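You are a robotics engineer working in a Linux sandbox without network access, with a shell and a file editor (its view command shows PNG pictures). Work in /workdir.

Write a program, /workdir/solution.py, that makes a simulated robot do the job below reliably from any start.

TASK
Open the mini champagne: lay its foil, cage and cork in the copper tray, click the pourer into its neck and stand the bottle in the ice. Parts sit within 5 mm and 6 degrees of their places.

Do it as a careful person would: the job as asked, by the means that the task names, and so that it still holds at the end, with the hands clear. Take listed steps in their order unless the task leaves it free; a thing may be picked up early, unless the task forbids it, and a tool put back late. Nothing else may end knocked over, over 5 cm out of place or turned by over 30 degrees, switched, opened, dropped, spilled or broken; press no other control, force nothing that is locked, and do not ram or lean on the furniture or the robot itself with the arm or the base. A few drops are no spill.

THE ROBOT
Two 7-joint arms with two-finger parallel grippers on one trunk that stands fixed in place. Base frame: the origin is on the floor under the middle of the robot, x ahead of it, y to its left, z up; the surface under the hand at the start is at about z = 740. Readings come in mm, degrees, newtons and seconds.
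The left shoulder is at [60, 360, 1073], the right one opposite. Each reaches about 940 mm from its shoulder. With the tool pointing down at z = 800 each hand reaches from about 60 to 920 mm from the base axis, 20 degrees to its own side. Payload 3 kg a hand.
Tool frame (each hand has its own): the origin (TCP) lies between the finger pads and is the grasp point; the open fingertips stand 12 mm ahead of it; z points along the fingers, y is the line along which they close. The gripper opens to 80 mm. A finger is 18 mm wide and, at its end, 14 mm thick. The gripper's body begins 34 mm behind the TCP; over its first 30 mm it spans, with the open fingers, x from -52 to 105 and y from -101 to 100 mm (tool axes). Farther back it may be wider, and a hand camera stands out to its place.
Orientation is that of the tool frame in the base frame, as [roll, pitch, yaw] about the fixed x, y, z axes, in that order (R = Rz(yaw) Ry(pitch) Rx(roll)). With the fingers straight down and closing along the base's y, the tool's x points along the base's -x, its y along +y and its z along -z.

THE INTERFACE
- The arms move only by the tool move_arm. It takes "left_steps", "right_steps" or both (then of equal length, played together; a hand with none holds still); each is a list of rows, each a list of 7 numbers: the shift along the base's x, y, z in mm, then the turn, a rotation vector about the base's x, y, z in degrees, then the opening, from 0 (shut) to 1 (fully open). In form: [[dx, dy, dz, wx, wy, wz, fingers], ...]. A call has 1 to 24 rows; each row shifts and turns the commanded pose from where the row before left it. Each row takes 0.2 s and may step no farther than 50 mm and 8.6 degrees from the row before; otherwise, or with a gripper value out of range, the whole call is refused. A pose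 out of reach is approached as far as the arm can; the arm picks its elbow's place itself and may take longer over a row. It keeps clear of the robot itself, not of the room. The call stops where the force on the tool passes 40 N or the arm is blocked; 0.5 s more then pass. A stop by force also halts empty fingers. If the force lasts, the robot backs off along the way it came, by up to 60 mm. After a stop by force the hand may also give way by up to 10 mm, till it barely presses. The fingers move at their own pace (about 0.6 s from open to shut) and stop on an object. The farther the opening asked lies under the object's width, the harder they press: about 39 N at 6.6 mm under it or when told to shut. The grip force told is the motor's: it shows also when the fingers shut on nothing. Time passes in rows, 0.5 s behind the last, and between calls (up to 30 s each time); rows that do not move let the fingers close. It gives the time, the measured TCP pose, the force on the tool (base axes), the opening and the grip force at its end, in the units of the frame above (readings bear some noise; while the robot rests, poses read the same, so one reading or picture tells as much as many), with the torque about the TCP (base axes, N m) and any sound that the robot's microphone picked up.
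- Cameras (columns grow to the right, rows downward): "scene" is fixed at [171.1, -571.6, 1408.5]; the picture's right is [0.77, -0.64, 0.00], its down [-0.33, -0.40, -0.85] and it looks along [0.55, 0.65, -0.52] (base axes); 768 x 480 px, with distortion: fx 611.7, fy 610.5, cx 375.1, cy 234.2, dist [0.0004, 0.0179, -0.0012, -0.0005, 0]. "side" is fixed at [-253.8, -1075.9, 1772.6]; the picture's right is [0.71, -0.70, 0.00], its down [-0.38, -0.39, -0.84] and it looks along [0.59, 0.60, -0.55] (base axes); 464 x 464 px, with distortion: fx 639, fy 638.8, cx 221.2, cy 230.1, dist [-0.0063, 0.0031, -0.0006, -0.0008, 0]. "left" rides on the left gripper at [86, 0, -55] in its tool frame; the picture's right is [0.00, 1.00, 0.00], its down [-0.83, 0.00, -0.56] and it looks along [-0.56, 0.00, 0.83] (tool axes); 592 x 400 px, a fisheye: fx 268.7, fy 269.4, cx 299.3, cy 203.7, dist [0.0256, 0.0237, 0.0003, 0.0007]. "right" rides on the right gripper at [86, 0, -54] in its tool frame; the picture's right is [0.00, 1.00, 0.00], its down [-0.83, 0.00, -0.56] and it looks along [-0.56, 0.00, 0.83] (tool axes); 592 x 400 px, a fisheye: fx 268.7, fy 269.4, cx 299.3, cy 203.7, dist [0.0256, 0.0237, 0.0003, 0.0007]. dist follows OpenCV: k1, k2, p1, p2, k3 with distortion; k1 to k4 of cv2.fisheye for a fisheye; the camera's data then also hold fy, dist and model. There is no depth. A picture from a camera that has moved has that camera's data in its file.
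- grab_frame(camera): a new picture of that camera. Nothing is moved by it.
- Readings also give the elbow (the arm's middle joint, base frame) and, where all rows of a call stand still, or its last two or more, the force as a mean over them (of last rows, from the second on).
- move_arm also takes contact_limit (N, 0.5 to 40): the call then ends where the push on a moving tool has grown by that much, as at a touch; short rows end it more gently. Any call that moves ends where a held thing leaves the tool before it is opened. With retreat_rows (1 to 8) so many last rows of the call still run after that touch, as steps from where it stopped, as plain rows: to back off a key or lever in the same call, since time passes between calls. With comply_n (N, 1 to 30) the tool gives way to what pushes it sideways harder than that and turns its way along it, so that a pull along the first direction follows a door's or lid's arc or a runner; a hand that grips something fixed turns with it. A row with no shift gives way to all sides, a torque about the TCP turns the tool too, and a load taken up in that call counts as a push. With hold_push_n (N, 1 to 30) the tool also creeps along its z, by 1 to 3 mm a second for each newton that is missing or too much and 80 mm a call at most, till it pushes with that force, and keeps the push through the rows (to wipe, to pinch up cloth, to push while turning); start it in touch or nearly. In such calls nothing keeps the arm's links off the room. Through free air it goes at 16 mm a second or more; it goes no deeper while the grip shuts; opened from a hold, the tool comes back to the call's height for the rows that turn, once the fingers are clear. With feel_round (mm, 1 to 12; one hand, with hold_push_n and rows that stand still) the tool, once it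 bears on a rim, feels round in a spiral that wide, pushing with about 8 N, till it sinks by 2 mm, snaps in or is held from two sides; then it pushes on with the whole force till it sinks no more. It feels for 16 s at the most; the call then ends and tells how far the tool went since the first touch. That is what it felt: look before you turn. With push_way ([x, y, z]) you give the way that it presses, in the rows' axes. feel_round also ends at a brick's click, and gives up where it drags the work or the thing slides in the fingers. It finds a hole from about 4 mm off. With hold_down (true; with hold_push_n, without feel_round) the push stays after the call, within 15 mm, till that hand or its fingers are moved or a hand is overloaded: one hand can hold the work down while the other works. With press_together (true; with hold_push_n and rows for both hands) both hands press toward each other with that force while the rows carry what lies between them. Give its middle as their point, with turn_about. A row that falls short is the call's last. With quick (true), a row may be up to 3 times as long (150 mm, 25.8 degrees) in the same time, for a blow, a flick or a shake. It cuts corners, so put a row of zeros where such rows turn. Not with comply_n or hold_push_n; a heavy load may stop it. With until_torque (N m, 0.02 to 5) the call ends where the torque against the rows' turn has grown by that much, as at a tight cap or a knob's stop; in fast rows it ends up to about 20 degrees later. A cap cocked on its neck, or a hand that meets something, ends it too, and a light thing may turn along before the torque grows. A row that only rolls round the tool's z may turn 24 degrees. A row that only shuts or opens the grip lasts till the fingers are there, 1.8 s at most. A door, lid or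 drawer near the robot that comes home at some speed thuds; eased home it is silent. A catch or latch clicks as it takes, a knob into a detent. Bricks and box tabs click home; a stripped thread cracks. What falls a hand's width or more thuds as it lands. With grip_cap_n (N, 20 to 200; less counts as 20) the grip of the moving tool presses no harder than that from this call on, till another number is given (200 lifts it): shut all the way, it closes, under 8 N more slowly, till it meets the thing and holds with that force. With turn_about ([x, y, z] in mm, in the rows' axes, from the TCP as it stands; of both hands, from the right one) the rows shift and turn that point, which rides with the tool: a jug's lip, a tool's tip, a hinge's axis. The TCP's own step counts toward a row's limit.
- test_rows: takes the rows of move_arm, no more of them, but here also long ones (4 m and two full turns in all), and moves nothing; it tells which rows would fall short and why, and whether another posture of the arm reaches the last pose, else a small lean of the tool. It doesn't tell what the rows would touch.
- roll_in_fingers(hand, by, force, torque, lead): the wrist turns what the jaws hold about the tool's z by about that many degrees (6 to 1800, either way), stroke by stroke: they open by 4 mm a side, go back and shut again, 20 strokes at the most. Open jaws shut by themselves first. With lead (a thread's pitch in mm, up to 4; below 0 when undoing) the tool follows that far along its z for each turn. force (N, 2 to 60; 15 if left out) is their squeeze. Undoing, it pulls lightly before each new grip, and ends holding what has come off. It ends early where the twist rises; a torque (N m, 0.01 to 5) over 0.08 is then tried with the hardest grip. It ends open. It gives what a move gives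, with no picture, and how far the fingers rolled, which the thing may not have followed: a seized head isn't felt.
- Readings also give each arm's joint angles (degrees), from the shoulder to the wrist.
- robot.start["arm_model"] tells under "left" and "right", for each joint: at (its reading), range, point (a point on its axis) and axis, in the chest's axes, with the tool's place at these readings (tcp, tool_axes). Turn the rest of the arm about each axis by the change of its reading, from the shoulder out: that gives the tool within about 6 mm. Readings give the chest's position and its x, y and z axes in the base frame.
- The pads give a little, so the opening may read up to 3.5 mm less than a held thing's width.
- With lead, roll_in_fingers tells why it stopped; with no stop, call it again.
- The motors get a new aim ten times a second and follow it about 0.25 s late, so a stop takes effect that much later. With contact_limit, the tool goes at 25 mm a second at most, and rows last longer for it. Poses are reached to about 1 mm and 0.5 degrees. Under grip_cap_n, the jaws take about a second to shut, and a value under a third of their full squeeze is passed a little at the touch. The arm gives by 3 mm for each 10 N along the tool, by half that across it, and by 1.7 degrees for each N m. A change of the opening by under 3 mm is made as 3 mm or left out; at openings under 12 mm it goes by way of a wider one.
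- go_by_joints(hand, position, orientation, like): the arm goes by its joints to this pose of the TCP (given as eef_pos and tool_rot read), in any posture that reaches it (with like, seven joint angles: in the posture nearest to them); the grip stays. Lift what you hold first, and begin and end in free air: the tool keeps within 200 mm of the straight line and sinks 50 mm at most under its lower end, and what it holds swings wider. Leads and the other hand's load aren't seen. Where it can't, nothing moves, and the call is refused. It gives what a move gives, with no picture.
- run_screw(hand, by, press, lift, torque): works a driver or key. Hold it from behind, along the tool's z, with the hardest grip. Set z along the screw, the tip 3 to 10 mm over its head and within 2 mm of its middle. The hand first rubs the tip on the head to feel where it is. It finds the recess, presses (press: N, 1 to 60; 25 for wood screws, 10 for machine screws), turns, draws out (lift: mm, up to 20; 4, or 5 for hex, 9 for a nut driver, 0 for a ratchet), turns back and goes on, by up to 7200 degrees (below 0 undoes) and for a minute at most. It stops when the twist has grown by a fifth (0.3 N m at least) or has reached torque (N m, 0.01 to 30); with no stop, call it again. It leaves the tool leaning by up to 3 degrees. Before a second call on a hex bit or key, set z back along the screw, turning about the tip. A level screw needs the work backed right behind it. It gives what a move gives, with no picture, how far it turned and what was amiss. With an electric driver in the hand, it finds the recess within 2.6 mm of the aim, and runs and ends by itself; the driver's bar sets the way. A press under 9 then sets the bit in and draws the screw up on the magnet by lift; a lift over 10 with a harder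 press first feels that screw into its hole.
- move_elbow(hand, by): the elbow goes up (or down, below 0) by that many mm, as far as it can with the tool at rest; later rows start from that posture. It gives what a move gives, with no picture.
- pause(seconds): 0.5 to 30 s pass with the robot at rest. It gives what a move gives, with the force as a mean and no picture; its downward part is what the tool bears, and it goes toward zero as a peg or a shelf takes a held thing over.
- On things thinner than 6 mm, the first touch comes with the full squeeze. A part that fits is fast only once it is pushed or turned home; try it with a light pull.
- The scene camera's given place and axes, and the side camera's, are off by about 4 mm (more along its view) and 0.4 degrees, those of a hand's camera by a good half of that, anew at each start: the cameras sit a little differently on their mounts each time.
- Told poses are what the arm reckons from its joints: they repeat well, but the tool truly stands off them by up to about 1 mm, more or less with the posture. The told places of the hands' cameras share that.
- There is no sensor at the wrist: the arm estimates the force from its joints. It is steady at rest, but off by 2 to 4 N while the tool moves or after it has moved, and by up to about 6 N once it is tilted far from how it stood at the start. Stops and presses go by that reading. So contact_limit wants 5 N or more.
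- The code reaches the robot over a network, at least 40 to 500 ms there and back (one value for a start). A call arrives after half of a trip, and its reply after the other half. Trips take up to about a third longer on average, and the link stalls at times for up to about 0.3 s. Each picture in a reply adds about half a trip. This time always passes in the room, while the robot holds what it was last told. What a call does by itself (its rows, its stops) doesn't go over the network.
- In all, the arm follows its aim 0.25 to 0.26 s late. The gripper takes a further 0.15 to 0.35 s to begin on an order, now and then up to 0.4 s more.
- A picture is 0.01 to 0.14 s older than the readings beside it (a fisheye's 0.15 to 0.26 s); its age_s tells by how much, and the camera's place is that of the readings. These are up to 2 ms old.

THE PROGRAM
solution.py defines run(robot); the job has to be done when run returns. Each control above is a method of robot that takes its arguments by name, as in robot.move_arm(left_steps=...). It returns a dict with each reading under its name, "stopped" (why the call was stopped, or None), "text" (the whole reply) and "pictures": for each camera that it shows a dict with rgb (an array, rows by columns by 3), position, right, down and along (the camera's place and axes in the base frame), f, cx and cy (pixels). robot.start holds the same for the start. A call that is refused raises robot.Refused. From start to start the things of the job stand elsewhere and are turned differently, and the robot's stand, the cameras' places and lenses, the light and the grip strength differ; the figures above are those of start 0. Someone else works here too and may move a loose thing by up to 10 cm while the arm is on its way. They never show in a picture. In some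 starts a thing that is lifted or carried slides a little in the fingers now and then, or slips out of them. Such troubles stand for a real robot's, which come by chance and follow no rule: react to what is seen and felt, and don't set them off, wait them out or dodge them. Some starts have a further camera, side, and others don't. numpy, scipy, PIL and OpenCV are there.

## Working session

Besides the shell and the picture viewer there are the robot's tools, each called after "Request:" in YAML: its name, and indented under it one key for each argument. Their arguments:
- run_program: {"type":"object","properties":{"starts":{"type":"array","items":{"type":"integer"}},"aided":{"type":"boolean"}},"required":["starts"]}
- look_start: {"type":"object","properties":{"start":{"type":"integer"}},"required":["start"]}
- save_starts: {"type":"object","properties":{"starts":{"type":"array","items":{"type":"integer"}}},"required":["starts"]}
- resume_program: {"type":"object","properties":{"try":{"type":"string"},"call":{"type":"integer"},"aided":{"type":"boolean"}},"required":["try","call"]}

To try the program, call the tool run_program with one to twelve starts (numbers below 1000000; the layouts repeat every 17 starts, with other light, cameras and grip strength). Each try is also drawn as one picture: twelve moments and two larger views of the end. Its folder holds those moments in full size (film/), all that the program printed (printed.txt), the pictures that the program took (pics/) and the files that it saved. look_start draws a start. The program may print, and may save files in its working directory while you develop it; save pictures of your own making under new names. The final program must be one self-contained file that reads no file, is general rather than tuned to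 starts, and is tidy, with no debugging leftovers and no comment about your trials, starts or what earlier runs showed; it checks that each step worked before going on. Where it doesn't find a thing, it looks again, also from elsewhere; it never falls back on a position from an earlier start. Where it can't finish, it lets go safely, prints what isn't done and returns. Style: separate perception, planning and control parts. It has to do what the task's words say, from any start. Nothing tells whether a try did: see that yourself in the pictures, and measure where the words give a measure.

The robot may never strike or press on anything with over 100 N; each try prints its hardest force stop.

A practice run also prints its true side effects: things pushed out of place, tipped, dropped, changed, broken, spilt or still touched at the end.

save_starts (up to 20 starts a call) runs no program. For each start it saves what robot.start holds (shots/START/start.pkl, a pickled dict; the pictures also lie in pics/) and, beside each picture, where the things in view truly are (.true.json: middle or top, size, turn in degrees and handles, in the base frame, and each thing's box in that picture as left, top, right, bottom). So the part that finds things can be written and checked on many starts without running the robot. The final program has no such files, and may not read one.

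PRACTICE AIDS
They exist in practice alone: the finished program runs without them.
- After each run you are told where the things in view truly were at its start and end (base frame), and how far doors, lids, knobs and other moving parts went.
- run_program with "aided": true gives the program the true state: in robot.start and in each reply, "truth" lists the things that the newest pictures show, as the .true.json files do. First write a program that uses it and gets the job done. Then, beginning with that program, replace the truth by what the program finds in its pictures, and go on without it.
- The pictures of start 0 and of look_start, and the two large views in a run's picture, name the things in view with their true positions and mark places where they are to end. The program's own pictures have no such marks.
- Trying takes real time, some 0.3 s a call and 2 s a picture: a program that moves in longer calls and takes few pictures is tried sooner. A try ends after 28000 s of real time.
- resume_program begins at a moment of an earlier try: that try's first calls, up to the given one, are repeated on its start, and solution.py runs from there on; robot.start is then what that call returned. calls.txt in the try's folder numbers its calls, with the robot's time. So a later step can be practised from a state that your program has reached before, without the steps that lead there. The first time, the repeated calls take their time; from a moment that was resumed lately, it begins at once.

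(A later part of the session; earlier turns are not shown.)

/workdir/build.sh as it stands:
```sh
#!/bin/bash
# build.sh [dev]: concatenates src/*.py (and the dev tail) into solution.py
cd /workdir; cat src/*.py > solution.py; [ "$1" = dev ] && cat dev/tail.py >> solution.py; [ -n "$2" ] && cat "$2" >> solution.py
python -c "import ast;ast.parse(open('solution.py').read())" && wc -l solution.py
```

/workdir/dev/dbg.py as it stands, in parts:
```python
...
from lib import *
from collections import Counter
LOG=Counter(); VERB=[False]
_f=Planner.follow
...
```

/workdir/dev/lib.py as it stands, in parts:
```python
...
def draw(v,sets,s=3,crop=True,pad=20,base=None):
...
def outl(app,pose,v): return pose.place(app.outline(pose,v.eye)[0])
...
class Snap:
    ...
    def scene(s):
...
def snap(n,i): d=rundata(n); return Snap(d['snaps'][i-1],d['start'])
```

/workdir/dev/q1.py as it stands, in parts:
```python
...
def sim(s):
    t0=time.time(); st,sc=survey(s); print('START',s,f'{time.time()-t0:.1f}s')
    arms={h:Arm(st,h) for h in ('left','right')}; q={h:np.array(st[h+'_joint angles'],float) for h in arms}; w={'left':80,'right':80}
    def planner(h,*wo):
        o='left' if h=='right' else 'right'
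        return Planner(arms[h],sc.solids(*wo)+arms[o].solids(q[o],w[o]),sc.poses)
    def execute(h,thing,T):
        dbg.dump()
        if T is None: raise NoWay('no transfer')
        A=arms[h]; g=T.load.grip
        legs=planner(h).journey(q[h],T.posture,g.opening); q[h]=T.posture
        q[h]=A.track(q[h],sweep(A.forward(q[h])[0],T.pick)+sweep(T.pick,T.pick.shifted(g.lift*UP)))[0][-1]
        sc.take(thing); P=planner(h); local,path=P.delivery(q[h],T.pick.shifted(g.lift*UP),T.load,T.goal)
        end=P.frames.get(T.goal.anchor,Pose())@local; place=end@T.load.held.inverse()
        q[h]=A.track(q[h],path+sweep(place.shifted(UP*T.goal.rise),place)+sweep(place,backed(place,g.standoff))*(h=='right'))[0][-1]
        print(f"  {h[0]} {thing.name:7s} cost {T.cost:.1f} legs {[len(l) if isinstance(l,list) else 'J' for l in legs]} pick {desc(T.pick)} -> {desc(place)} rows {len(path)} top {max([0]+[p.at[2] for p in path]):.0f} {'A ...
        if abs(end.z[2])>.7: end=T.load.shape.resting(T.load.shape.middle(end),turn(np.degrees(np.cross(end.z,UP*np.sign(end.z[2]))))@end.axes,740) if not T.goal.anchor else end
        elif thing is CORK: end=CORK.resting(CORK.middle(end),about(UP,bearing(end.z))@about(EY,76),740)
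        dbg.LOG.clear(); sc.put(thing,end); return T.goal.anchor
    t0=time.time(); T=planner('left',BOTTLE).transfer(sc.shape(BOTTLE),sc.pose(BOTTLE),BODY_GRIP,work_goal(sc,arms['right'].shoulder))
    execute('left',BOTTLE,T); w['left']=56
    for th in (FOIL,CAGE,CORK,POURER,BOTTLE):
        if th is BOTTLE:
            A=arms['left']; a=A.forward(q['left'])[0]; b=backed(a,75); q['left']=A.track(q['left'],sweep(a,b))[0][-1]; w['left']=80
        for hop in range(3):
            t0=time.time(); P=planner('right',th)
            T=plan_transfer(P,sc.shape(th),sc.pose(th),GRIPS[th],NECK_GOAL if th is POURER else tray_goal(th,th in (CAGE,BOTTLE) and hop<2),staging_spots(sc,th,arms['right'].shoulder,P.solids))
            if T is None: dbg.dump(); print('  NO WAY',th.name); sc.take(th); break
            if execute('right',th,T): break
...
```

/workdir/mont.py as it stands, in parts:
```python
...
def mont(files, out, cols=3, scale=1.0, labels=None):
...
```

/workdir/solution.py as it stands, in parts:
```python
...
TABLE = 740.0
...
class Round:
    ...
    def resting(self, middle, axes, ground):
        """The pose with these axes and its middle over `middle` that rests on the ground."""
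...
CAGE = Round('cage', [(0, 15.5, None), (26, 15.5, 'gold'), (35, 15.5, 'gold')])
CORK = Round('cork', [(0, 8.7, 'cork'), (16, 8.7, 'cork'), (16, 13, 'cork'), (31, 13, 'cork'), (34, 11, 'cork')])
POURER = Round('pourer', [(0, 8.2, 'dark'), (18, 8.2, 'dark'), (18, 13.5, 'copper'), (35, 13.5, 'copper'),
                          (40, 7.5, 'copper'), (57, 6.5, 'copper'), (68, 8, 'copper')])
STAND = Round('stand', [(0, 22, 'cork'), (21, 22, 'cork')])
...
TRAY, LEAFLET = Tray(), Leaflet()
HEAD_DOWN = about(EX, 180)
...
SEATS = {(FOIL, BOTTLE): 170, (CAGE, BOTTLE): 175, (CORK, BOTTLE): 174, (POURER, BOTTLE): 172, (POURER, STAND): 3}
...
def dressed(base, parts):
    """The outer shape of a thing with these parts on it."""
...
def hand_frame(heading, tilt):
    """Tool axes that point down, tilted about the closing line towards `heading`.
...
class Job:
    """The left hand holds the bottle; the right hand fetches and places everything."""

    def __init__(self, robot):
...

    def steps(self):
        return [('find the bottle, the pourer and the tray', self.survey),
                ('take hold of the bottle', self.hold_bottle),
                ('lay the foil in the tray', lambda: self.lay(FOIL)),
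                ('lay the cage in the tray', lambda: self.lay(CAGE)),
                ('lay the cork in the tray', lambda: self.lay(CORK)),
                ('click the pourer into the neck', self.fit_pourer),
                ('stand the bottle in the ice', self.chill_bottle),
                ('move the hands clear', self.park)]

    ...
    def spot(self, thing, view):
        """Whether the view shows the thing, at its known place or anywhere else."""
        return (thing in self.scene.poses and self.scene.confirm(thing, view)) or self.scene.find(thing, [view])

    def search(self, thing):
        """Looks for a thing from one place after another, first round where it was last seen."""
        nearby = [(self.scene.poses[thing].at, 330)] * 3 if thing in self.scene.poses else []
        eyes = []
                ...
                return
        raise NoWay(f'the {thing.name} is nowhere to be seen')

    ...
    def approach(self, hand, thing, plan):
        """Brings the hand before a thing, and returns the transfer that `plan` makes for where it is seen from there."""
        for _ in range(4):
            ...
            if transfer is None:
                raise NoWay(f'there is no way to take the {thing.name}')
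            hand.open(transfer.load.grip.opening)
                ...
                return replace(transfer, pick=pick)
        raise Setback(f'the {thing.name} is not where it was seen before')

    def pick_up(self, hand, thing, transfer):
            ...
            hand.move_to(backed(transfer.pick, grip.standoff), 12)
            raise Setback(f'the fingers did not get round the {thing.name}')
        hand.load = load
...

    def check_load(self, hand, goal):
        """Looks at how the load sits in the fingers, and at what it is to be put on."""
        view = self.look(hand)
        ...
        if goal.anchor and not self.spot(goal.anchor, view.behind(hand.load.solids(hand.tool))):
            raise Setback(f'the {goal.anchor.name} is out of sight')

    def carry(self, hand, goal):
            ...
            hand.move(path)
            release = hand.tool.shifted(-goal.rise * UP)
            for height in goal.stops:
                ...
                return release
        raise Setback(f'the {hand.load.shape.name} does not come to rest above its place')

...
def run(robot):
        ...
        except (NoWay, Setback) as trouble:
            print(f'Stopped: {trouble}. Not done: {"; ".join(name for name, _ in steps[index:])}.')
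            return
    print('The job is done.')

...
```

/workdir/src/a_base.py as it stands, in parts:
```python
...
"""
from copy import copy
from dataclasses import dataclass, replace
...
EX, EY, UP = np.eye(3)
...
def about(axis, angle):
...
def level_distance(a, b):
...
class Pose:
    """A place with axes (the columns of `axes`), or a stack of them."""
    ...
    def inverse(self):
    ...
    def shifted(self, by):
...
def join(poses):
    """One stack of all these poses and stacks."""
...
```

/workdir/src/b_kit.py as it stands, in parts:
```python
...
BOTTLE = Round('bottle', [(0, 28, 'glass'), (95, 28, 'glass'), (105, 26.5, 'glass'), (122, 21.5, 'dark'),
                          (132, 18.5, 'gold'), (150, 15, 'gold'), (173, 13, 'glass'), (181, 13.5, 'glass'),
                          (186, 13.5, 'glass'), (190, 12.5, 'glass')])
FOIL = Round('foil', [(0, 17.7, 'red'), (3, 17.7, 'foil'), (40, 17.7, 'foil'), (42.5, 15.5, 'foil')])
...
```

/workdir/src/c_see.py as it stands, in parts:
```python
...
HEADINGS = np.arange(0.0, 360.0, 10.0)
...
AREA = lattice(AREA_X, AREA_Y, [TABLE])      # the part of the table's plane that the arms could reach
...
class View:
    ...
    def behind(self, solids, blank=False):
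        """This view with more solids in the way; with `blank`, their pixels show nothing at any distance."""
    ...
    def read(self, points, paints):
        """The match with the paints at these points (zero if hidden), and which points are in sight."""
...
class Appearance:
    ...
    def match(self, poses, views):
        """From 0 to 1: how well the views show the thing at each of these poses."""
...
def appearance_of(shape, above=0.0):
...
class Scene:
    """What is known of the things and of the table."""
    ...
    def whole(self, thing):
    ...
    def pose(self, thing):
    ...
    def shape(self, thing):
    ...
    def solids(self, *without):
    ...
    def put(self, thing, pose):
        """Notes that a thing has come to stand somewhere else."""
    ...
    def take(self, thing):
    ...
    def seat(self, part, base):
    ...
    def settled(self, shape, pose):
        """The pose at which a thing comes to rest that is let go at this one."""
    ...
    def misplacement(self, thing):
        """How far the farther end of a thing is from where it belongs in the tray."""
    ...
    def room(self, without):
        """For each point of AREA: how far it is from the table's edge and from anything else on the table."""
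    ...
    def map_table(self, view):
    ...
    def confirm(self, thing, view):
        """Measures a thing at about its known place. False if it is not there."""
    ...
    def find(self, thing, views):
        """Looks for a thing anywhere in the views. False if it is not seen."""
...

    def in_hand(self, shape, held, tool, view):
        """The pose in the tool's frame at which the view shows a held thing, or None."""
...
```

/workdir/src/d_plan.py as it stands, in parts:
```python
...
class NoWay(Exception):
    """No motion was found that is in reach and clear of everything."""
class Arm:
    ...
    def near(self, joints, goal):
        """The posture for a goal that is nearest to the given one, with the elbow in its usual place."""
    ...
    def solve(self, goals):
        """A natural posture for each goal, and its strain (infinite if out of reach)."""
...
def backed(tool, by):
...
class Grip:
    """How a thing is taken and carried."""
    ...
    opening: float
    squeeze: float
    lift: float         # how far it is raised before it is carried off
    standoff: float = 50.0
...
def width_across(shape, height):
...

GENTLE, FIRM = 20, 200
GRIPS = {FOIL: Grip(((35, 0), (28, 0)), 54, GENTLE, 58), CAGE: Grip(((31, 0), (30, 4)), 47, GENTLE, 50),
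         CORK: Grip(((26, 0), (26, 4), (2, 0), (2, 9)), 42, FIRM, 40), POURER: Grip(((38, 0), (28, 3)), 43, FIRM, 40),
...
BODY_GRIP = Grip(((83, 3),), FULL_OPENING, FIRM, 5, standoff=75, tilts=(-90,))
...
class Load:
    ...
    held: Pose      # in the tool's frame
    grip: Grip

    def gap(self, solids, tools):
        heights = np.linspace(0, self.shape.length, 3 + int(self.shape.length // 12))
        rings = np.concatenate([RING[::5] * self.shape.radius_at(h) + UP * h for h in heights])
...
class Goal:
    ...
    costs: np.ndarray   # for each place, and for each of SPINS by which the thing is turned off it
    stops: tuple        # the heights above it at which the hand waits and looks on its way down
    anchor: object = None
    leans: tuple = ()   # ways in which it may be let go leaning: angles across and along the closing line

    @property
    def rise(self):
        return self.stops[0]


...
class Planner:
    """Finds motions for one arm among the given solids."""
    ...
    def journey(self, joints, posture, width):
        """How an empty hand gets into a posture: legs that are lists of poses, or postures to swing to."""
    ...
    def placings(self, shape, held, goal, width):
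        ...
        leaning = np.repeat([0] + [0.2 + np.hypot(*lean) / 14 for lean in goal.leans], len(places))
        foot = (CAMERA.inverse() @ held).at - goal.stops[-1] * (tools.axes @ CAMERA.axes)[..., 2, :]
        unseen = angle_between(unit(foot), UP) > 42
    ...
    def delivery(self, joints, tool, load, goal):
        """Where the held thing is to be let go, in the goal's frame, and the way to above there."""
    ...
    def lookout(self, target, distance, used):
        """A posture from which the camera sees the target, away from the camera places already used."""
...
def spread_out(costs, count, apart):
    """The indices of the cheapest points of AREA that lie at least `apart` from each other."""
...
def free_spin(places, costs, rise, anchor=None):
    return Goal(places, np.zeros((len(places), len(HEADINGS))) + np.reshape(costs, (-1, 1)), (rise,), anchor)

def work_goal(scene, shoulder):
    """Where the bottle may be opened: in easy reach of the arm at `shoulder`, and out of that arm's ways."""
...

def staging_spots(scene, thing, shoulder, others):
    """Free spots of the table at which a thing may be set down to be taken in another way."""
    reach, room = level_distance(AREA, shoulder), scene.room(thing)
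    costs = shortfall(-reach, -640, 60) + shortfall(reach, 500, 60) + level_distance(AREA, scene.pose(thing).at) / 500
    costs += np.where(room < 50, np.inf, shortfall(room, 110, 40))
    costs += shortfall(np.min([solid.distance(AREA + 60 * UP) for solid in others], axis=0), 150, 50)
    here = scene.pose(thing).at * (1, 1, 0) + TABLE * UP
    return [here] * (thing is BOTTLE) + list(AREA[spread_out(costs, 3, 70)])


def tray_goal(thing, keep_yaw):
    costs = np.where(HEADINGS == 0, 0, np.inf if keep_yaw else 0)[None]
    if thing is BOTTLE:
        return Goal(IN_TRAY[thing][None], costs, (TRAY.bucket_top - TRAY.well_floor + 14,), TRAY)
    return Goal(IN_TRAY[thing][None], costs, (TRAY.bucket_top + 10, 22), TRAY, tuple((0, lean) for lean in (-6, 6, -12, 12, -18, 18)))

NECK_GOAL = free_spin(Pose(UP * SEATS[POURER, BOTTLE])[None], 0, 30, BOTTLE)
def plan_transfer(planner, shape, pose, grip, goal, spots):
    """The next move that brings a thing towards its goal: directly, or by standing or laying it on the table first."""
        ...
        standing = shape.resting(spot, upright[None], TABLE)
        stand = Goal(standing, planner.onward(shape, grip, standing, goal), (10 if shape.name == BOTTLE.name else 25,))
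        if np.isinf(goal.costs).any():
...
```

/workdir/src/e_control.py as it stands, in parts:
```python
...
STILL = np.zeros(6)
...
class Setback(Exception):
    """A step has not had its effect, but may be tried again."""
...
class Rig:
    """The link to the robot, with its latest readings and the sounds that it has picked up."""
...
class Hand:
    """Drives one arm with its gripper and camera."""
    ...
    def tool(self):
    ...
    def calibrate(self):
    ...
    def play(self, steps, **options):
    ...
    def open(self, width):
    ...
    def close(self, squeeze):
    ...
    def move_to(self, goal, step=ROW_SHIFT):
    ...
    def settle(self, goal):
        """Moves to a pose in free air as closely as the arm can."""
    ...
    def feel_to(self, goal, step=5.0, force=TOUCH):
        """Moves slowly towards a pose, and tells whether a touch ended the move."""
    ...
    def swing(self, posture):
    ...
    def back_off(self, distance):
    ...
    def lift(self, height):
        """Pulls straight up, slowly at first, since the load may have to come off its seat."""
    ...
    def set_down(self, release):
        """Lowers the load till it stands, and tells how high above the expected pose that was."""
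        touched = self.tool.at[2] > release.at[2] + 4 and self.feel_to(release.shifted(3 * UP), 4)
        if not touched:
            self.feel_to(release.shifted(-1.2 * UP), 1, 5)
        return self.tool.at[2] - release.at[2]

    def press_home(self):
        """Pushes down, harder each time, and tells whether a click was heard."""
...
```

```bash
cd /workdir && tail -n +28 runs/020_start3/log.txt | cut -c1-230; cd dev; cat > v1.py <<'EOF'
from lib import *
ims=[]
s=snap(19,15); held=snap(19,9).held; a=appearance_of(FOIL); r=s.scene().in_hand(FOIL,held,s.tool,s.view)
ims.append(draw(s.view,[outl(a,s.tool@held,s.view),outl(a,s.tool@r,s.view)],s=1.5,crop=False))
for i in (11,12,13):
    s=snap(20,i); sc=s.scene(); ims.append(draw(s.view,[outl(appearance_of(sc.shape(t)),sc.pose(t),s.view) for t in sc.poses if t in (BOTTLE,FOIL)],s=1.5,crop=False))
mont(ims,'../view/a.png',2)
EOF
python v1.py
```

```text
  #24 50s l 2  [578.3 132.8 829.1] h120 t-90 l0 F[ 1.   2.  -3.1] w54.5 q[ 36  40 -26 134 138  96  18]  
  #26 picture 7 left
    in_hand bottle (array([ 0.1, -1.6,  2.8]), array([0. , 1.3, 0.4])) ERR [ 2.9 -1.5  1.8] yaw 2.0 tilt 1.5/0 (0.1s)
    carry [578.5 132.6 823. ] h120 t-90 l0 (0.4s)
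  #27 53s l 1 {'contact_limit': 7.0} [577.9 132.4 825.9] h120 t-90 l0 F[ 0.4  2.8 -3.5] w54.5 q[ 36  41 -26 134 138  96  17]  
  #28 55s l 5 {'contact_limit': 5} [579.3 132.6 824.2] h120 t-90 l0 F[ 0.   2.7 -3.7] w54.5 q[ 36  41 -26 134 138  96  18]  stopped in row 5 (left hand): the force on the tool changed by as much as was asked; the commanded pose no
  #29 59s r 1  [ 540.4 -390.4 1080.1] h35 t-0 l0 F[ 0.1 -0.9  1.2] w54.1 q[  4 -12  -7 130  -2  62 -37]  
    journey [28] (0.0s)
  #30 64s r 24  [ 565.6   49.8 1005.7] h-175 t-13 l0 F[-0.3 -1.   2.1] w54.1 q[  26   17   16  110  -18   45 -133]  
  #31 66s r 4  [570.2 121.9 993.6] h-150 t-15 l-0 F[ 0.2 -2.3  0.7] w54.1 q[  25   26   22  101  -18   42 -155]  
  #33 picture 8 right
    confirm bottle True [576.5 133.3 739.6] y-159.9 z[ 0. -0.  1.] ERR [-1.7  1.  -0.4] yaw 2.1 tilt 0.5/0 (0.1s)
    journey [4, 'J', 3] (0.1s)
  #34 72s r 4  [ 518.7   74.4 1020. ] h-150 t-15 l-0 F[ 0.1 -0.6  1.8] w54.1 q[  20   12   25  116  -13   39 -158]  
  #35 74s r J  [ 516.9   77.6 1019.9] h-150 t-15 l-0 F[ 0.  -2.   1.3] w54.1 q[  39   11    6  116   -7   38 -161] dq5 
  #36 76s r 4  [567.3 126.4 993.6] h-150 t-15 l-0 F[ 0.1 -1.8  1.6] w54.1 q[  42   24    3  101   -7   41 -162]  
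  #38 picture 9 right
    confirm bottle True [577.2 133.4 739.7] y-159.9 z[ 0. -0.  1.] ERR [-1.2  2.  -0.3] yaw 2.1 tilt 0.5/0 (0.2s)
    approach foil cost 0.3 pick [578.5 132.4 944.7] h-150 t-15 l-0 anchor tray (4.7s)
  #39 82s r 11 {'contact_limit': 7.0} [578.7 133.1 945. ] h-150 t-15 l-0 F[-0.2 -0.2  1.1] w54.1 q[  41   30    3   99   -8   37 -160]  
  #40 84s r 1 {'grip_cap_n': 20} [578.7 132.2 945.2] h-150 t-15 l-0 F[ 1.4 -2.4  1.8] w34.0 q[  42   30    3  100   -8   36 -160]  
  #41 87s r 11  [ 578.9  132.8 1003. ] h-150 t-15 l-0 F[ 0.4 -1.2  1.1] w34.0 q[  40   26    4   98   -7   42 -161]   heard: pop
    delivery 10 (0.1s)
  #42 90s r 10  [715.7 -96.5 884.9] h-165 t-15 l0 F[-1.5 -1.3  1.6] w34.0 q[  25   34   -3  103   -1   28 -172]  
  #44 picture 10 right
    in_hand foil (array([-2.3, -0.6,  2.6]), array([-0.2,  1.6, -0. ])) ERR [-1.9 -0.2 -3.3] yaw 0.9 tilt 1.7/0 (0.0s)
    confirm tray True [752.6 -58.3 740.5] y-175.3 z[-0.  0.  1.] ERR [  1.6   0.7 -47.5] yaw 0.7 tilt 0.0/0 (0.1s)
  #45 97s r 9 {'contact_limit': 7.0} [715.5 -96.6 801.6] h-165 t-15 l-0 F[ 0.4 -0.9  1. ] w34.0 q[  24   44   -3  101    0   21 -172]  
  #47 picture 11 right
    in_hand foil (array([ 9.8, -0.5, -1.5]), array([-0.2, 14.7, -0. ])) ERR [3.9 0.9 3.3] yaw 0.6 tilt 14.4/0 (0.0s)
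    confirm tray True [750.  -58.8 741.3] y-175.5 z[-0. -0.  1.] ERR [ -1.    0.2 -46.7] yaw 0.5 tilt 0.0/0 (0.1s)
  #48 100s r 1  [712.4 -97.1 802.5] h-166 t-15 l0 F[-0.7 -0.1  0.5] w34.0 q[  25   43   -3  102   -1   20 -171]  
    carry [712.8 -96.8 780.3] h-165 t-15 l0 (0.5s)
  #49 102s r 5 {'contact_limit': 7.0} [713.1 -96.5 783.7] h-166 t-15 l-0 F[ 0.5 -1.7  1.3] w34.0 q[  25   46   -3  101   -1   18 -171]  
  #50 104s r 5 {'contact_limit': 5} [712.4 -96.6 778.9] h-166 t-15 l-0 F[ 1.  -2.2  1.4] w34.0 q[  24   46   -2  100    0   18 -171]  
  #51 106s r 1  [712.5 -96.5 778.9] h-166 t-15 l-0 F[ 0.2 -2.   1.6] w53.8 q[  24   46   -2  100   -1   19 -171]  
  #52 108s r 5  [699.6 -99.9 827.9] h-165 t-15 l-0 F[-0.1 -0.3  1.1] w53.8 q[  26   39   -4  106    0   21 -172]  
  #54 picture 12 right
    confirm foil True [711.4 -96.4 742.3] y-175.6 z[-0.  0.  1.] ERR [-0.7 -0.3 -1.5] yaw 1.4 tilt 0.1/0 (0.0s)
    misplacement foil 1.6 (0.0s)
  #55 114s r 1  [699.8 -99.8 827.9] h-165 t-15 l-0 F[-0.2 -0.3  1.1] w47.5 q[  26   39   -4  106    0   21 -172]  
    journey [4, 'J', 1] (0.2s)
  #56 116s r 4  [ 700.4 -100.1  958.7] h-165 t-15 l-0 F[ 0.5 -0.2  0.3] w47.5 q[  24   25   -2  106   -2   35 -171]  
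  #57 122s r J  [ 572.   132.6 1019.3] h0 t7 l0 F[-0.4 -1.6  0.6] w47.5 q[45 28  0 88 -6 58 48] dq0 
  #58 124s r 1  [572.5 131.5 997.2] h0 t7 l0 F[-0.2 -2.   0.3] w47.5 q[45 29  0 90 -6 56 48]  
  #60 picture 13 right
    confirm bottle True [579.1 132.  739.9] y-159.9 z[ 0. -0.  1.] ERR [ 0.4 -0.5 -0.1] yaw 2.1 tilt 0.4/0 (0.1s)
    approach cage cost 0.3 pick [579.8 130.9 945.9] h0 t7 l0 anchor tray (2.5s)
  #61 127s r 1  [573.5 130.7 996.1] h0 t7 l0 F[-0.1 -1.2  0.3] w47.5 q[45 30  0 89 -6 56 48]  
  #62 130s r 11 {'contact_limit': 7.0} [580.2 131.2 944.3] h0 t7 l0 F[-0.3 -2.   0.8] w47.5 q[44 34  0 90 -6 51 48]  
  #63 132s r 1 {'grip_cap_n': 20} [580.2 130.8 945.1] h0 t7 l0 F[ 1.  -1.   0.2] w28.7 q[44 34  0 90 -6 50 48]  
  #64 135s r 11  [580.3 131.2 968.8] h0 t8 l1 F[-1.2 -0.7  0.9] w24.1 q[44 32  0 90 -6 52 48]  stopped in row 8 (right hand): the held thing left the tool; the commanded pose is now the measured one
```

View /workdir/view/a.png

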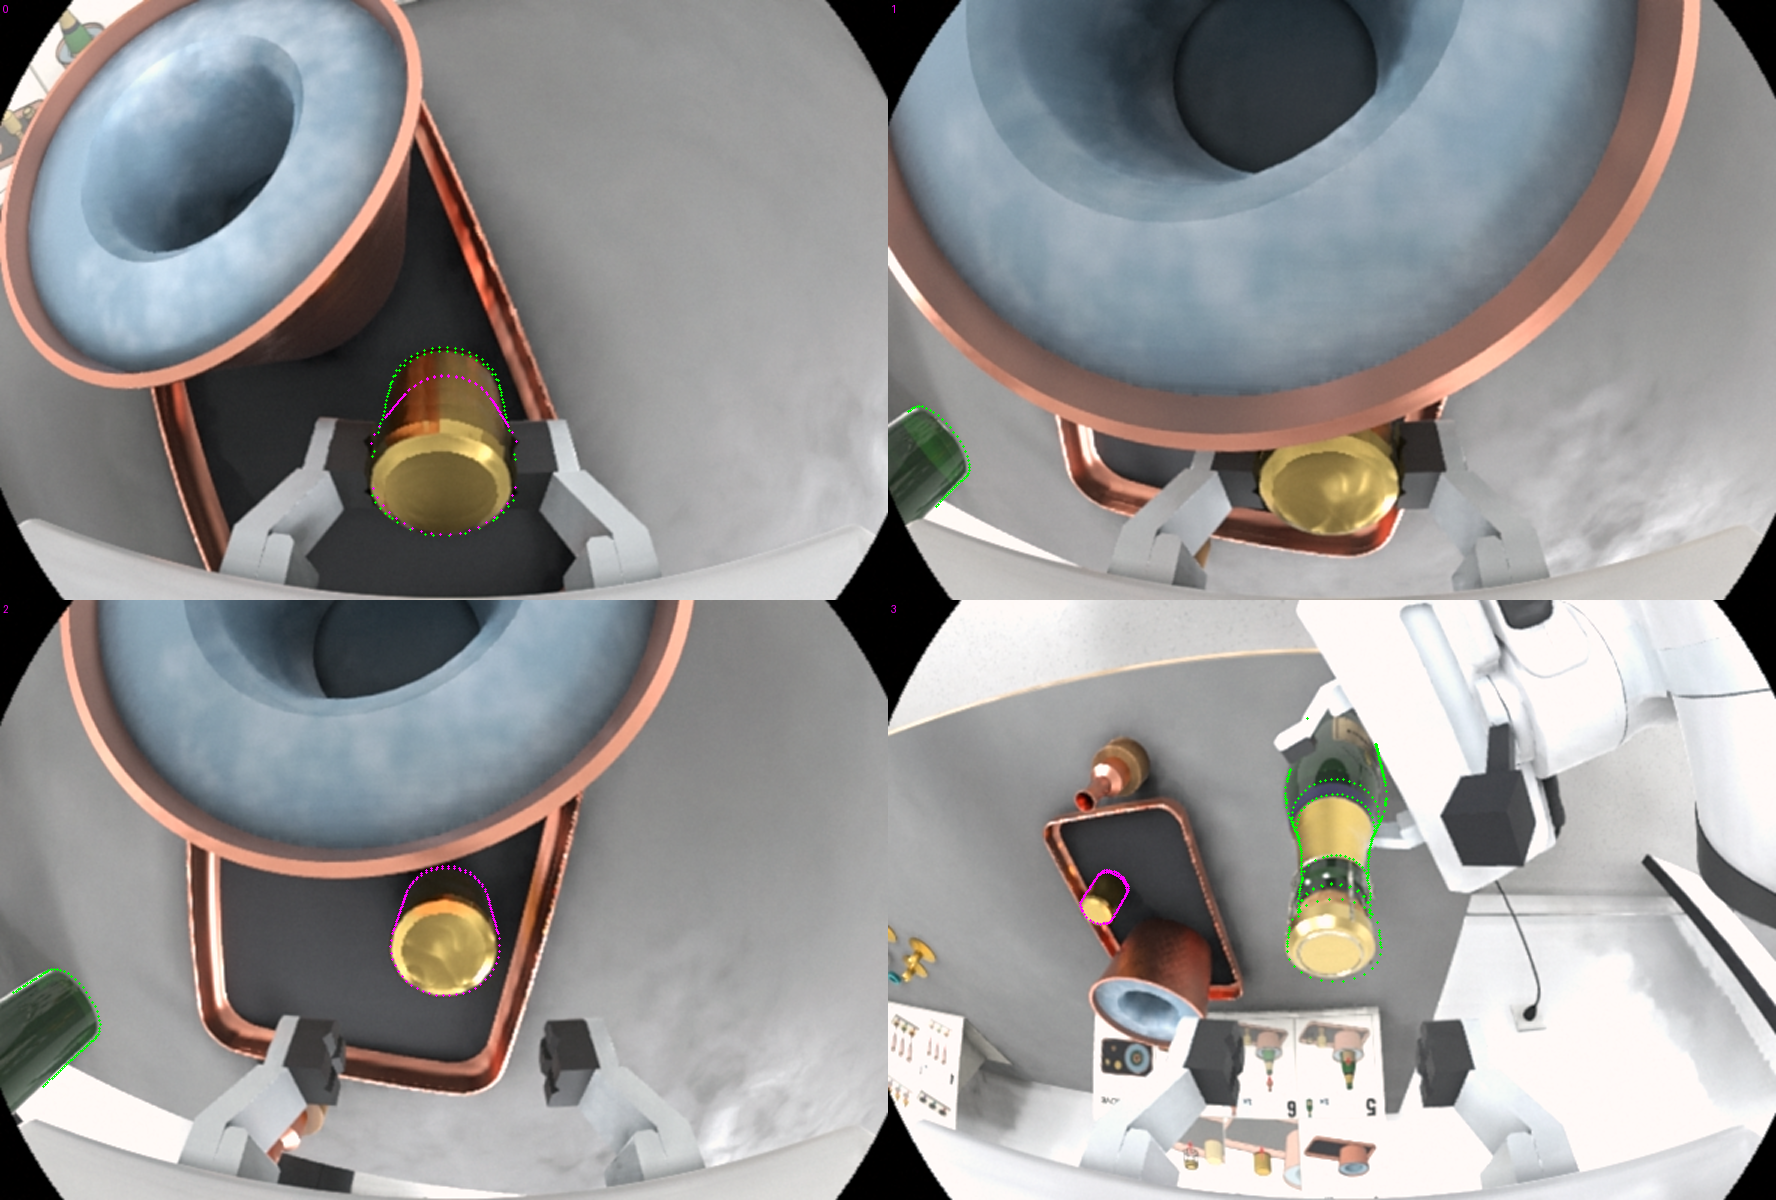

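```bash
cd /workdir && sed -n '36,42p;58,66p' runs/020_start3/calls.txt | cut -c1-150; cat > dev/y1.py <<'EOF'

def run(robot):
    rig=Rig(robot); h=Hand(rig,'right'); h.opening=0
    for cap in (20,200):
        h.close(cap); print('cap',cap,'w',h.width,'g',h.read('grip_force')); z0=h.tool.at[2]; out=''
        for i in range(12):
            r=h.play([[0,0,2,0,0,0]]+[STILL]*2); out+=f" {h.tool.at[2]-z0:.1f}/{h.read('force')[2]:.0f}/{h.width}"
            if r or rig.sounds or h.width<26: break
        print(out,r,rig.sounds)
        if rig.sounds: break
        h.open(54); h.move_to(h.tool.shifted(UP*(z0-h.tool.at[2]-3)))
    h.close(200); h.play([STILL]*10); print('full',h.width,h.read('grip_force'),rig.sounds)
EOF
./build.sh x dev/y1.py
```

```text
36 75.9 s move_arm
37 77.3 s pause
38 77.8 s grab_frame
39 81.5 s move_arm
40 83.7 s move_arm
41 87.0 s move_arm
42 90.1 s move_arm
58 123.5 s move_arm
59 125.0 s pause
60 125.4 s grab_frame
61 127.0 s move_arm
62 130.2 s move_arm
63 132.5 s move_arm
64 134.8 s move_arm
1803 solution.py
```

Request:
resume_program:
  try: "runs/020_start3"
  call: 39

```text
start 3: the program ran to its end; ended at 101 s after 11 calls; force stops 0; side effects: mini is still touched; mini foil is still touched; picture: runs/021_start3/film.png
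truly, at the start (base frame, mm): chiller tray middle [751.0, -59.0, 788.0], turned -176.0 degrees; mini champagne bottle middle [621.0, 134.0, 835.0], turned -165.0 degrees; gold foil middle [621.0, 134.0, 932.0], turned -165.0 degrees; copper pourer middle [585.0, -40.0, 777.0], turned -90.0 degrees
truly, at the end (base frame, mm): chiller tray middle [751.0, -59.0, 788.0], turned -176.0 degrees; mini champagne bottle middle [578.0, 132.0, 835.0], turned -162.0 degrees; gold foil middle [578.0, 133.0, 946.0], turned -162.0 degrees; wire cage middle [578.0, 132.0, 933.0], turned -162.0 degrees; copper pourer middle [585.0, -40.0, 777.0], turned -90.0 degrees
cap 20 w 34.0 g 18.7
 0.0/0/33.7 1.3/-5/33.7 1.8/-7/33.7 2.8/-8/33.7 3.1/-9/33.7 4.1/-12/33.7 4.9/-13/33.7 16.5/1/33.7 None heard: pop
full 32.3 32.9 heard: pop
```

Request:
resume_program:
  try: "runs/020_start3"
  call: 62

```text
start 3: the program ran to its end; ended at 170 s after 22 calls; force stops 0; side effects: mini is still touched; mini cage is still touched; picture: runs/022_start3/film.png
truly, at the start (base frame, mm): chiller tray middle [751.0, -59.0, 788.0], turned -176.0 degrees; mini champagne bottle middle [621.0, 134.0, 835.0], turned -165.0 degrees; gold foil middle [621.0, 134.0, 932.0], turned -165.0 degrees; copper pourer middle [585.0, -40.0, 777.0], turned -90.0 degrees
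truly, at the end (base frame, mm): chiller tray middle [751.0, -59.0, 788.0], turned -176.0 degrees; mini champagne bottle middle [579.0, 132.0, 835.0], turned -162.0 degrees; gold foil middle [712.0, -96.0, 765.0], turned -177.0 degrees; wire cage middle [578.0, 131.0, 945.0], turned -163.0 degrees; small cork middle [579.0, 132.0, 931.0], turned -162.0 degrees; copper pourer middle [585.0, -40.0, 777.0], turned -90.0 degrees
cap 20 w 28.7 g 18.1
 0.4/-4/28.7 1.3/-7/28.7 2.5/-9/28.7 3.7/-13/28.7 7.2/-10/28.7 8.2/-11/28.7 11.0/-10/28.7 13.0/-10/28.4 15.2/-9/28.4 21.3/0/9.9 stopped in row 3 (right hand): the held thing left the tool; the commanded pose is now the measured one 
cap 200 w 29.0 g 39.1
 0.7/-2/29.0 1.6/-6/29.0 2.6/-9/29.0 3.7/-12/29.0 4.7/-16/29.0 9.7/1/29.0 None heard: pop
full 29.0 39.2 heard: pop
```

```bash
cd /workdir
python - <<'EOF'
p='/workdir/src/d_plan.py'; s=open(p).read()
s=s.replace('''    stops: tuple        # the heights above it at which the hand waits and looks on its way down
    anchor: object = None
    leans: tuple = ()   # ways in which it may be let go leaning: angles across and along the closing line

    @property
    def rise(self):
        return self.stops[0]
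''','''    rise: float         # from how far above it the thing is lowered
    anchor: object = None
    leans: tuple = ()   # ways in which it may be let go leaning: angles across and along the closing line
''')
s=s.replace("np.reshape(costs, (-1, 1)), (rise,), anchor)","np.reshape(costs, (-1, 1)), rise, anchor)")
s=s.replace("costs, (TRAY.bucket_top - TRAY.well_floor + 14,), TRAY)","costs, TRAY.bucket_top - TRAY.well_floor + 14, TRAY)")
s=s.replace("costs, (TRAY.bucket_top + 10, 22), TRAY, tuple(","costs, TRAY.bucket_top + 4, TRAY, tuple(")
s=s.replace("goal), (10 if shape.name == BOTTLE.name else 25,))","goal), 10 if shape.name == BOTTLE.name else 25)")
s=s.replace("goal.stops[-1] *","goal.rise *")
s=s.replace('''    squeeze: float
''','''    squeezes: tuple     # the next is used when the fingers have slid off
''')
s=s.replace('''GENTLE, FIRM = 20, 200
GRIPS = {FOIL: Grip(((35, 0), (28, 0)), 54, GENTLE, 58), CAGE: Grip(((31, 0), (30, 4)), 47, GENTLE, 50),''','''GENTLE, FIRM = (20, 26, 32, 200), (200,)
GRIPS = {FOIL: Grip(((33, 0), (28, 0)), 54, GENTLE, 58), CAGE: Grip(((29, 0), (29, 4)), 47, FIRM, 50),''')
s=s.replace('''def tray_goal(''','''def rest_goal(shape, spots):
    """Any way of putting a thing down at these spots."""
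    ways = [np.eye(3)[None]] + [HEAD_DOWN[None], about(UP, HEADINGS) @ about(EY, 90)] * (shape.name != BOTTLE.name)
    return free_spin(join([shape.resting(spot, axes, TABLE) for spot in spots for axes in ways]), 0, 15)


def tray_goal(''')
open(p,'w').write(s)
p='/workdir/src/c_see.py'; s=open(p).read()
s=s.replace('''    def in_hand(self,''','''    def is_seated(self, part, base, view):
        """Whether the view shows a part on this base rather than the base without it."""
        others = tuple(other for other, under in self.bases.items() if under is base and other is not part)
        view, above = view.behind(self.solids(base, part)), SEATS[part, base] - 3
        on, off = (appearance_of(dressed(base, parts), above).match(self.poses[base][None], [view])[0] for parts in (others + (part,), others))
        return on > off

    def in_hand(self,''')
open(p,'w').write(s)
EOF
cat > src/f_job.py <<'EOF'

# ======================================================================================
# The job
# ======================================================================================

MOST_MOVES = 10     # for one thing, with all regrips and second tries
WELL_PLACED = 3.2
SURVEY_POINTS = np.array([(x, y, TABLE) for x, y in ((650, 0), (400, -50), (650, -300), (650, 220), (850, -100), (400, -330), (400, 200))])
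PARKED = Pose((540, -390, 1080), hand_frame(35, 0))


class Job:
    """The left hand holds the bottle; the right hand fetches and places everything."""

    def __init__(self, robot):
        self.rig, self.scene = Rig(robot), Scene()
        self.left, self.right = Hand(self.rig, 'left'), Hand(self.rig, 'right')
        self.slips = Counter()

    def steps(self):
        return [('find the bottle, the pourer and the tray', self.survey),
                ('take hold of the bottle', self.hold_bottle),
                ('lay the foil in the tray', lambda: self.lay(FOIL)),
                ('lay the cage in the tray', lambda: self.lay(CAGE)),
                ('lay the cork in the tray', lambda: self.lay(CORK)),
                ('click the pourer into the neck', self.fit_pourer),
                ('stand the bottle in the ice', self.chill_bottle),
                ('move the hands clear', self.park)]

    # Getting about

    def other(self, hand):
        return self.right if hand is self.left else self.left

    def planner(self, hand, *without):
        return Planner(hand.arm, self.scene.solids(*without) + self.other(hand).solids(), self.scene.poses)

    def spots(self, hand, thing):
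        return staging_spots(self.scene, thing, hand.tool.at if hand.load else self.scene.pose(thing).at,
                             hand.arm.shoulder, self.planner(hand, thing).solids)

    def travel(self, hand, posture):
        for leg in self.planner(hand).journey(hand.joints, posture, hand.opening):
            if isinstance(leg, list):
                hand.move(leg)
            else:
                hand.swing(leg)

    def park(self):
        self.travel(self.right, self.right.arm.solve(PARKED[None])[0][0])

    # Looking

    def look(self, hand):
        return hand.look().behind(self.other(hand).solids())

    def spot(self, thing, view):
        """Whether the view shows the thing, at its known place or anywhere else."""
        return (thing in self.scene.poses and self.scene.confirm(thing, view)) or self.scene.find(thing, [view])

    def search(self, thing):
        """Looks for a thing from one place after another, first round where it was last seen."""
        nearby = [(self.scene.poses[thing].at, 330)] * 3 if thing in self.scene.poses else []
        eyes = []
        for target, distance in nearby + [(point, 450) for point in SURVEY_POINTS]:
            try:
                self.travel(self.right, self.planner(self.right).lookout(target, distance, eyes))
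            except NoWay:
                continue
            view = self.look(self.right)
            eyes.append(view.eye)
            found = self.spot(thing, view)
            if TRAY in self.scene.poses:
                self.scene.map_table(view)
            if found:
                return
        raise NoWay(f'the {thing.name} is nowhere to be seen')

    def locate(self, thing, view):
        if not self.spot(thing, view):
            self.search(thing)

    def survey(self):
        for hand in (self.left, self.right):
            hand.calibrate()
        views = [self.look(self.left), self.look(self.right)]
        self.park()
        views.append(self.look(self.right))
        for thing in (TRAY, LEAFLET, STAND, BOTTLE):
            if not self.scene.find(thing, views):
                self.search(thing)
        for view in views:
            self.scene.map_table(view)

    # Picking and placing

    def approach(self, hand, thing, plan):
        """Brings the hand before a thing, and returns the transfer that `plan` makes for where it is seen from there."""
        for _ in range(4):
            transfer, expected = plan(), self.scene.pose(thing)
            if transfer is None:
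                raise NoWay(f'there is no way to take the {thing.name}')
            hand.open(transfer.load.grip.opening)
            self.travel(hand, transfer.posture)
            self.locate(self.scene.whole(thing), self.look(hand))
            pick = self.scene.pose(thing) @ transfer.load.held.inverse()
            if self.scene.pose(thing).near(expected, 5, 8) and hand.tool.near(backed(pick, transfer.load.grip.standoff), 25, 12):
                return replace(transfer, pick=pick)
        raise Setback(f'the {thing.name} is not where it was seen before')

    def pick_up(self, hand, thing, transfer):
        load, grip = transfer.load, transfer.load.grip
        hand.settle(backed(transfer.pick, grip.standoff))
        if not hand.feel_to(transfer.pick):
            hand.close(grip.squeezes[min(self.slips[thing], len(grip.squeezes) - 1)])
        if not hand.holding or not -4.5 < hand.width - width_across(load.shape, load.held.inverse().at[2]) < 2.5:
            hand.open(grip.opening)
            hand.move_to(backed(transfer.pick, grip.standoff), 12)
            raise Setback(f'the fingers did not get round the {thing.name}')
        hand.load = replace(load, base=self.scene.bases.get(thing))
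        self.scene.take(thing)
        hand.lift(grip.lift)

    def check_load(self, hand, goal):
        """Looks at how the load sits in the fingers, and at what it is to be put on."""
        view, load = self.look(hand), hand.load
        if not hand.holding:
            raise Setback(f'the {load.shape.name} has slipped out of the fingers')
        seen = self.scene.in_hand(load.shape, load.held, hand.tool, view)
        if seen is not None and not seen.near(load.held, 60, 60):
            load.held = seen
        if goal.anchor and not self.spot(goal.anchor, view.behind(load.solids(hand.tool))):
            raise Setback(f'the {goal.anchor.name} is out of sight')

    def carry(self, hand, goal):
        """Brings the load to above its goal, and returns the tool's pose for letting it go."""
        for _ in range(4):
            place, path = self.planner(hand).delivery(hand.joints, hand.tool, hand.load, goal)
            hand.move(path)
            self.check_load(hand, goal)
            release = self.scene.poses.get(goal.anchor, Pose()) @ place @ hand.load.held.inverse()
            if hand.tool.near(release.shifted(goal.rise * UP), 6, 5):
                hand.settle(release.shifted(goal.rise * UP))
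                return release
        raise Setback(f'the {hand.load.shape.name} does not come to rest above its place')

    def let_go(self, hand, thing):
        load = hand.load
        self.scene.put(thing, self.scene.settled(load.shape, hand.tool @ load.held))
        hand.open(load.grip.opening)
        hand.back_off(load.grip.standoff)

    def put_down(self, hand, thing, release):
        hand.set_down(release)
        self.let_go(hand, thing)
        self.locate(thing, self.look(hand))

    def recover(self, hand, thing):
        """After a setback: lifts a load that is still held clear, or looks for one that is lost."""
        if hand.holding:
            hand.feel_to(hand.tool.shifted(15 * UP))
        elif hand.load:
            base = hand.load.base
            self.slips[thing] += 1
            self.let_go(hand, thing)
            view = self.look(hand)
            if base and self.scene.is_seated(thing, base, view):
                self.scene.seat(thing, base)
            else:
                self.locate(thing, view)

    def handle(self, hand, thing, goals, plan, finish):
        """Takes a thing to its goal, with regrips and second tries, until `finish` reports that it is in place."""
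        for move in range(MOST_MOVES):
            try:
                if not hand.load:
                    goal = goals(move)
                    transfer = self.approach(hand, thing, lambda: plan(goal))
                    aim = transfer.goal
                    self.pick_up(hand, thing, transfer)
                try:
                    release = self.carry(hand, aim)
                except NoWay:
                    aim = rest_goal(hand.load.shape, self.spots(hand, thing))
                    release = self.carry(hand, aim)
                if aim is not goal:
                    self.put_down(hand, thing, release)
                elif finish(release):
                    return
            except Setback as setback:
                print(f'Trying again, since {setback}.')
                self.recover(hand, thing)
        raise NoWay(f'the {thing.name} does not get to its place')

    def fetch(self, thing, goals, finish):
        def plan(goal):
            return plan_transfer(self.planner(self.right, thing), self.scene.shape(thing), self.scene.pose(thing),
                                 GRIPS[thing], goal, self.spots(self.right, thing))

        self.handle(self.right, thing, goals, plan, finish)

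    # The steps

    def hold_bottle(self):
        def plan(goal):
            return self.planner(self.left, BOTTLE).transfer(self.scene.shape(BOTTLE), self.scene.pose(BOTTLE), BODY_GRIP, goal)

        def finish(release):
            self.left.set_down(release)
            self.scene.put(BOTTLE, self.scene.settled(BOTTLE, self.left.tool @ self.left.load.held))
            return True

        self.handle(self.left, BOTTLE, lambda _: work_goal(self.scene, self.right.arm.shoulder), plan, finish)

    def lay(self, thing):
        def finish(release):
            self.put_down(self.right, thing, release)
            return self.scene.misplacement(thing) < WELL_PLACED

        self.fetch(thing, lambda move: tray_goal(thing, keep_yaw=thing in (CAGE, BOTTLE) and move < 3), finish)

    def fit_pourer(self):
        def finish(release):
            self.right.set_down(release.shifted(2 * UP))
            if not self.right.press_home():
                raise Setback('the pourer did not click')
            self.let_go(self.right, POURER)
            self.scene.seat(POURER, BOTTLE)
            return True

        self.fetch(POURER, lambda _: NECK_GOAL, finish)

    def chill_bottle(self):
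        self.let_go(self.left, BOTTLE)
        self.lay(BOTTLE)


def run(robot):
    job = Job(robot)
    steps = job.steps()
    for index, (_, step) in enumerate(steps):
        try:
            step()
        except (NoWay, Setback) as trouble:
            print(f'Stopped: {trouble}. Not done: {"; ".join(name for name, _ in steps[index:])}.')
            return
    print('The job is done.')
EOF
python - <<'EOF'
p='/workdir/src/a_base.py'; s=open(p).read()
s=s.replace("from copy import copy","from collections import Counter\nfrom copy import copy"); open(p,'w').write(s)
p='/workdir/src/d_plan.py'; s=open(p).read()
s=s.replace('''    grip: Grip

    def gap''','''    grip: Grip
    base: Round = None      # what it was taken off

    def gap''')
s=s.replace("def staging_spots(scene, thing, shoulder, others):","def staging_spots(scene, thing, near, shoulder, others):")
s=s.replace("level_distance(AREA, scene.pose(thing).at) / 500","level_distance(AREA, near) / 500")
s=s.replace('''    here = scene.pose(thing).at * (1, 1, 0) + TABLE * UP
    return [here] * (thing is BOTTLE) + list(AREA[spread_out(costs, 3, 70)])''','''    in_place = thing is BOTTLE and room[level_distance(AREA, near).argmin()] > 35
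    return [near * (1, 1, 0) + TABLE * UP] * int(in_place) + list(AREA[spread_out(costs, 3, 70)])''')
open(p,'w').write(s)
p='/workdir/src/e_control.py'; s=open(p).read()
s=s.replace('''        """Lowers the load till it stands, and tells how high above the expected pose that was."""
        touched = self.tool.at[2] > release.at[2] + 4 and self.feel_to(release.shifted(3 * UP), 4)
        if not touched:
            self.feel_to(release.shifted(-1.2 * UP), 1, 5)
        return self.tool.at[2] - release.at[2]
''','''        """Lowers the load till it stands."""
        touched = self.tool.at[2] > release.at[2] + 9 and self.feel_to(release.shifted(8 * UP))
        if not touched:
            self.feel_to(release.shifted(-1.2 * UP), 1.2, 5)
        if self.tool.at[2] > release.at[2] + 7:
            raise Setback(f'the {self.load.shape.name} met something on its way down')
''')
open(p,'w').write(s)
p='/workdir/dev/q1.py'; s=open(p).read()
s=s.replace("staging_spots(sc,th,arms","staging_spots(sc,th,sc.pose(th).at,arms"); open(p,'w').write(s)
EOF
./build.sh dev; cat > lg.sh <<'EOF'
#!/bin/bash
# lg.sh RUN [from_line] : condensed log without plain moves
f=$(ls -d /workdir/runs/$(printf %03d $1)_*)/log.txt
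tail -n +${2:-1} $f | grep -v "picture\|journey \[\|delivery [0-9]" | grep -v "^  #.*\] *$" | grep -v "^  #.*dq[0-9] *$" | sed 's/ z\[[^]]*\]//; s/array//g; s/; the commanded pose.*one//; s/ q\[[^]]*\]//; s/(.\..s)$//; s/the force on the tool changed by as much as was asked/touch/; s/  */ /g' | cut -c1-170
EOF
chmod +x lg.sh
```

```text
1898 solution.py
```

Request:
run_program:
  starts: [3]
  aided: true

```text
start 3: the program ran to its end; ended at 487 s after 224 calls; force stops 0; side effects: mini is still touched; picture: runs/023_start3/film.png
truly, at the start (base frame, mm): chiller tray middle [751.0, -59.0, 788.0], turned -176.0 degrees; mini champagne bottle middle [621.0, 134.0, 835.0], turned -165.0 degrees; gold foil middle [621.0, 134.0, 932.0], turned -165.0 degrees; copper pourer middle [585.0, -40.0, 777.0], turned -90.0 degrees
truly, at the end (base frame, mm): chiller tray middle [751.0, -59.0, 788.0], turned -176.0 degrees; mini champagne bottle middle [579.0, 131.0, 835.0], turned -164.0 degrees; gold foil middle [716.0, -96.0, 765.0], turned 172.0 degrees; small cork middle [616.0, -383.0, 752.0], turned 171.0 degrees; copper pourer middle [585.0, -40.0, 777.0], turned -90.0 degrees; flute foot middle [840.0, -555.0, 756.0], turned -90.0 degrees; flute foot middle [797.0, -633.0, 756.0], turned -90.0 degrees; flute foot middle [888.0, -630.0, 756.0], turned -90.0 degrees
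Trying again, since the fingers did not get round the cork.
Stopped: the cork does not get to its place. Not done: lay the cork in the tray; click the pourer into the neck; stand the bottle in the ice; move the hands clear.
calls 224 pictures 42 cpu 77s time 486s
```

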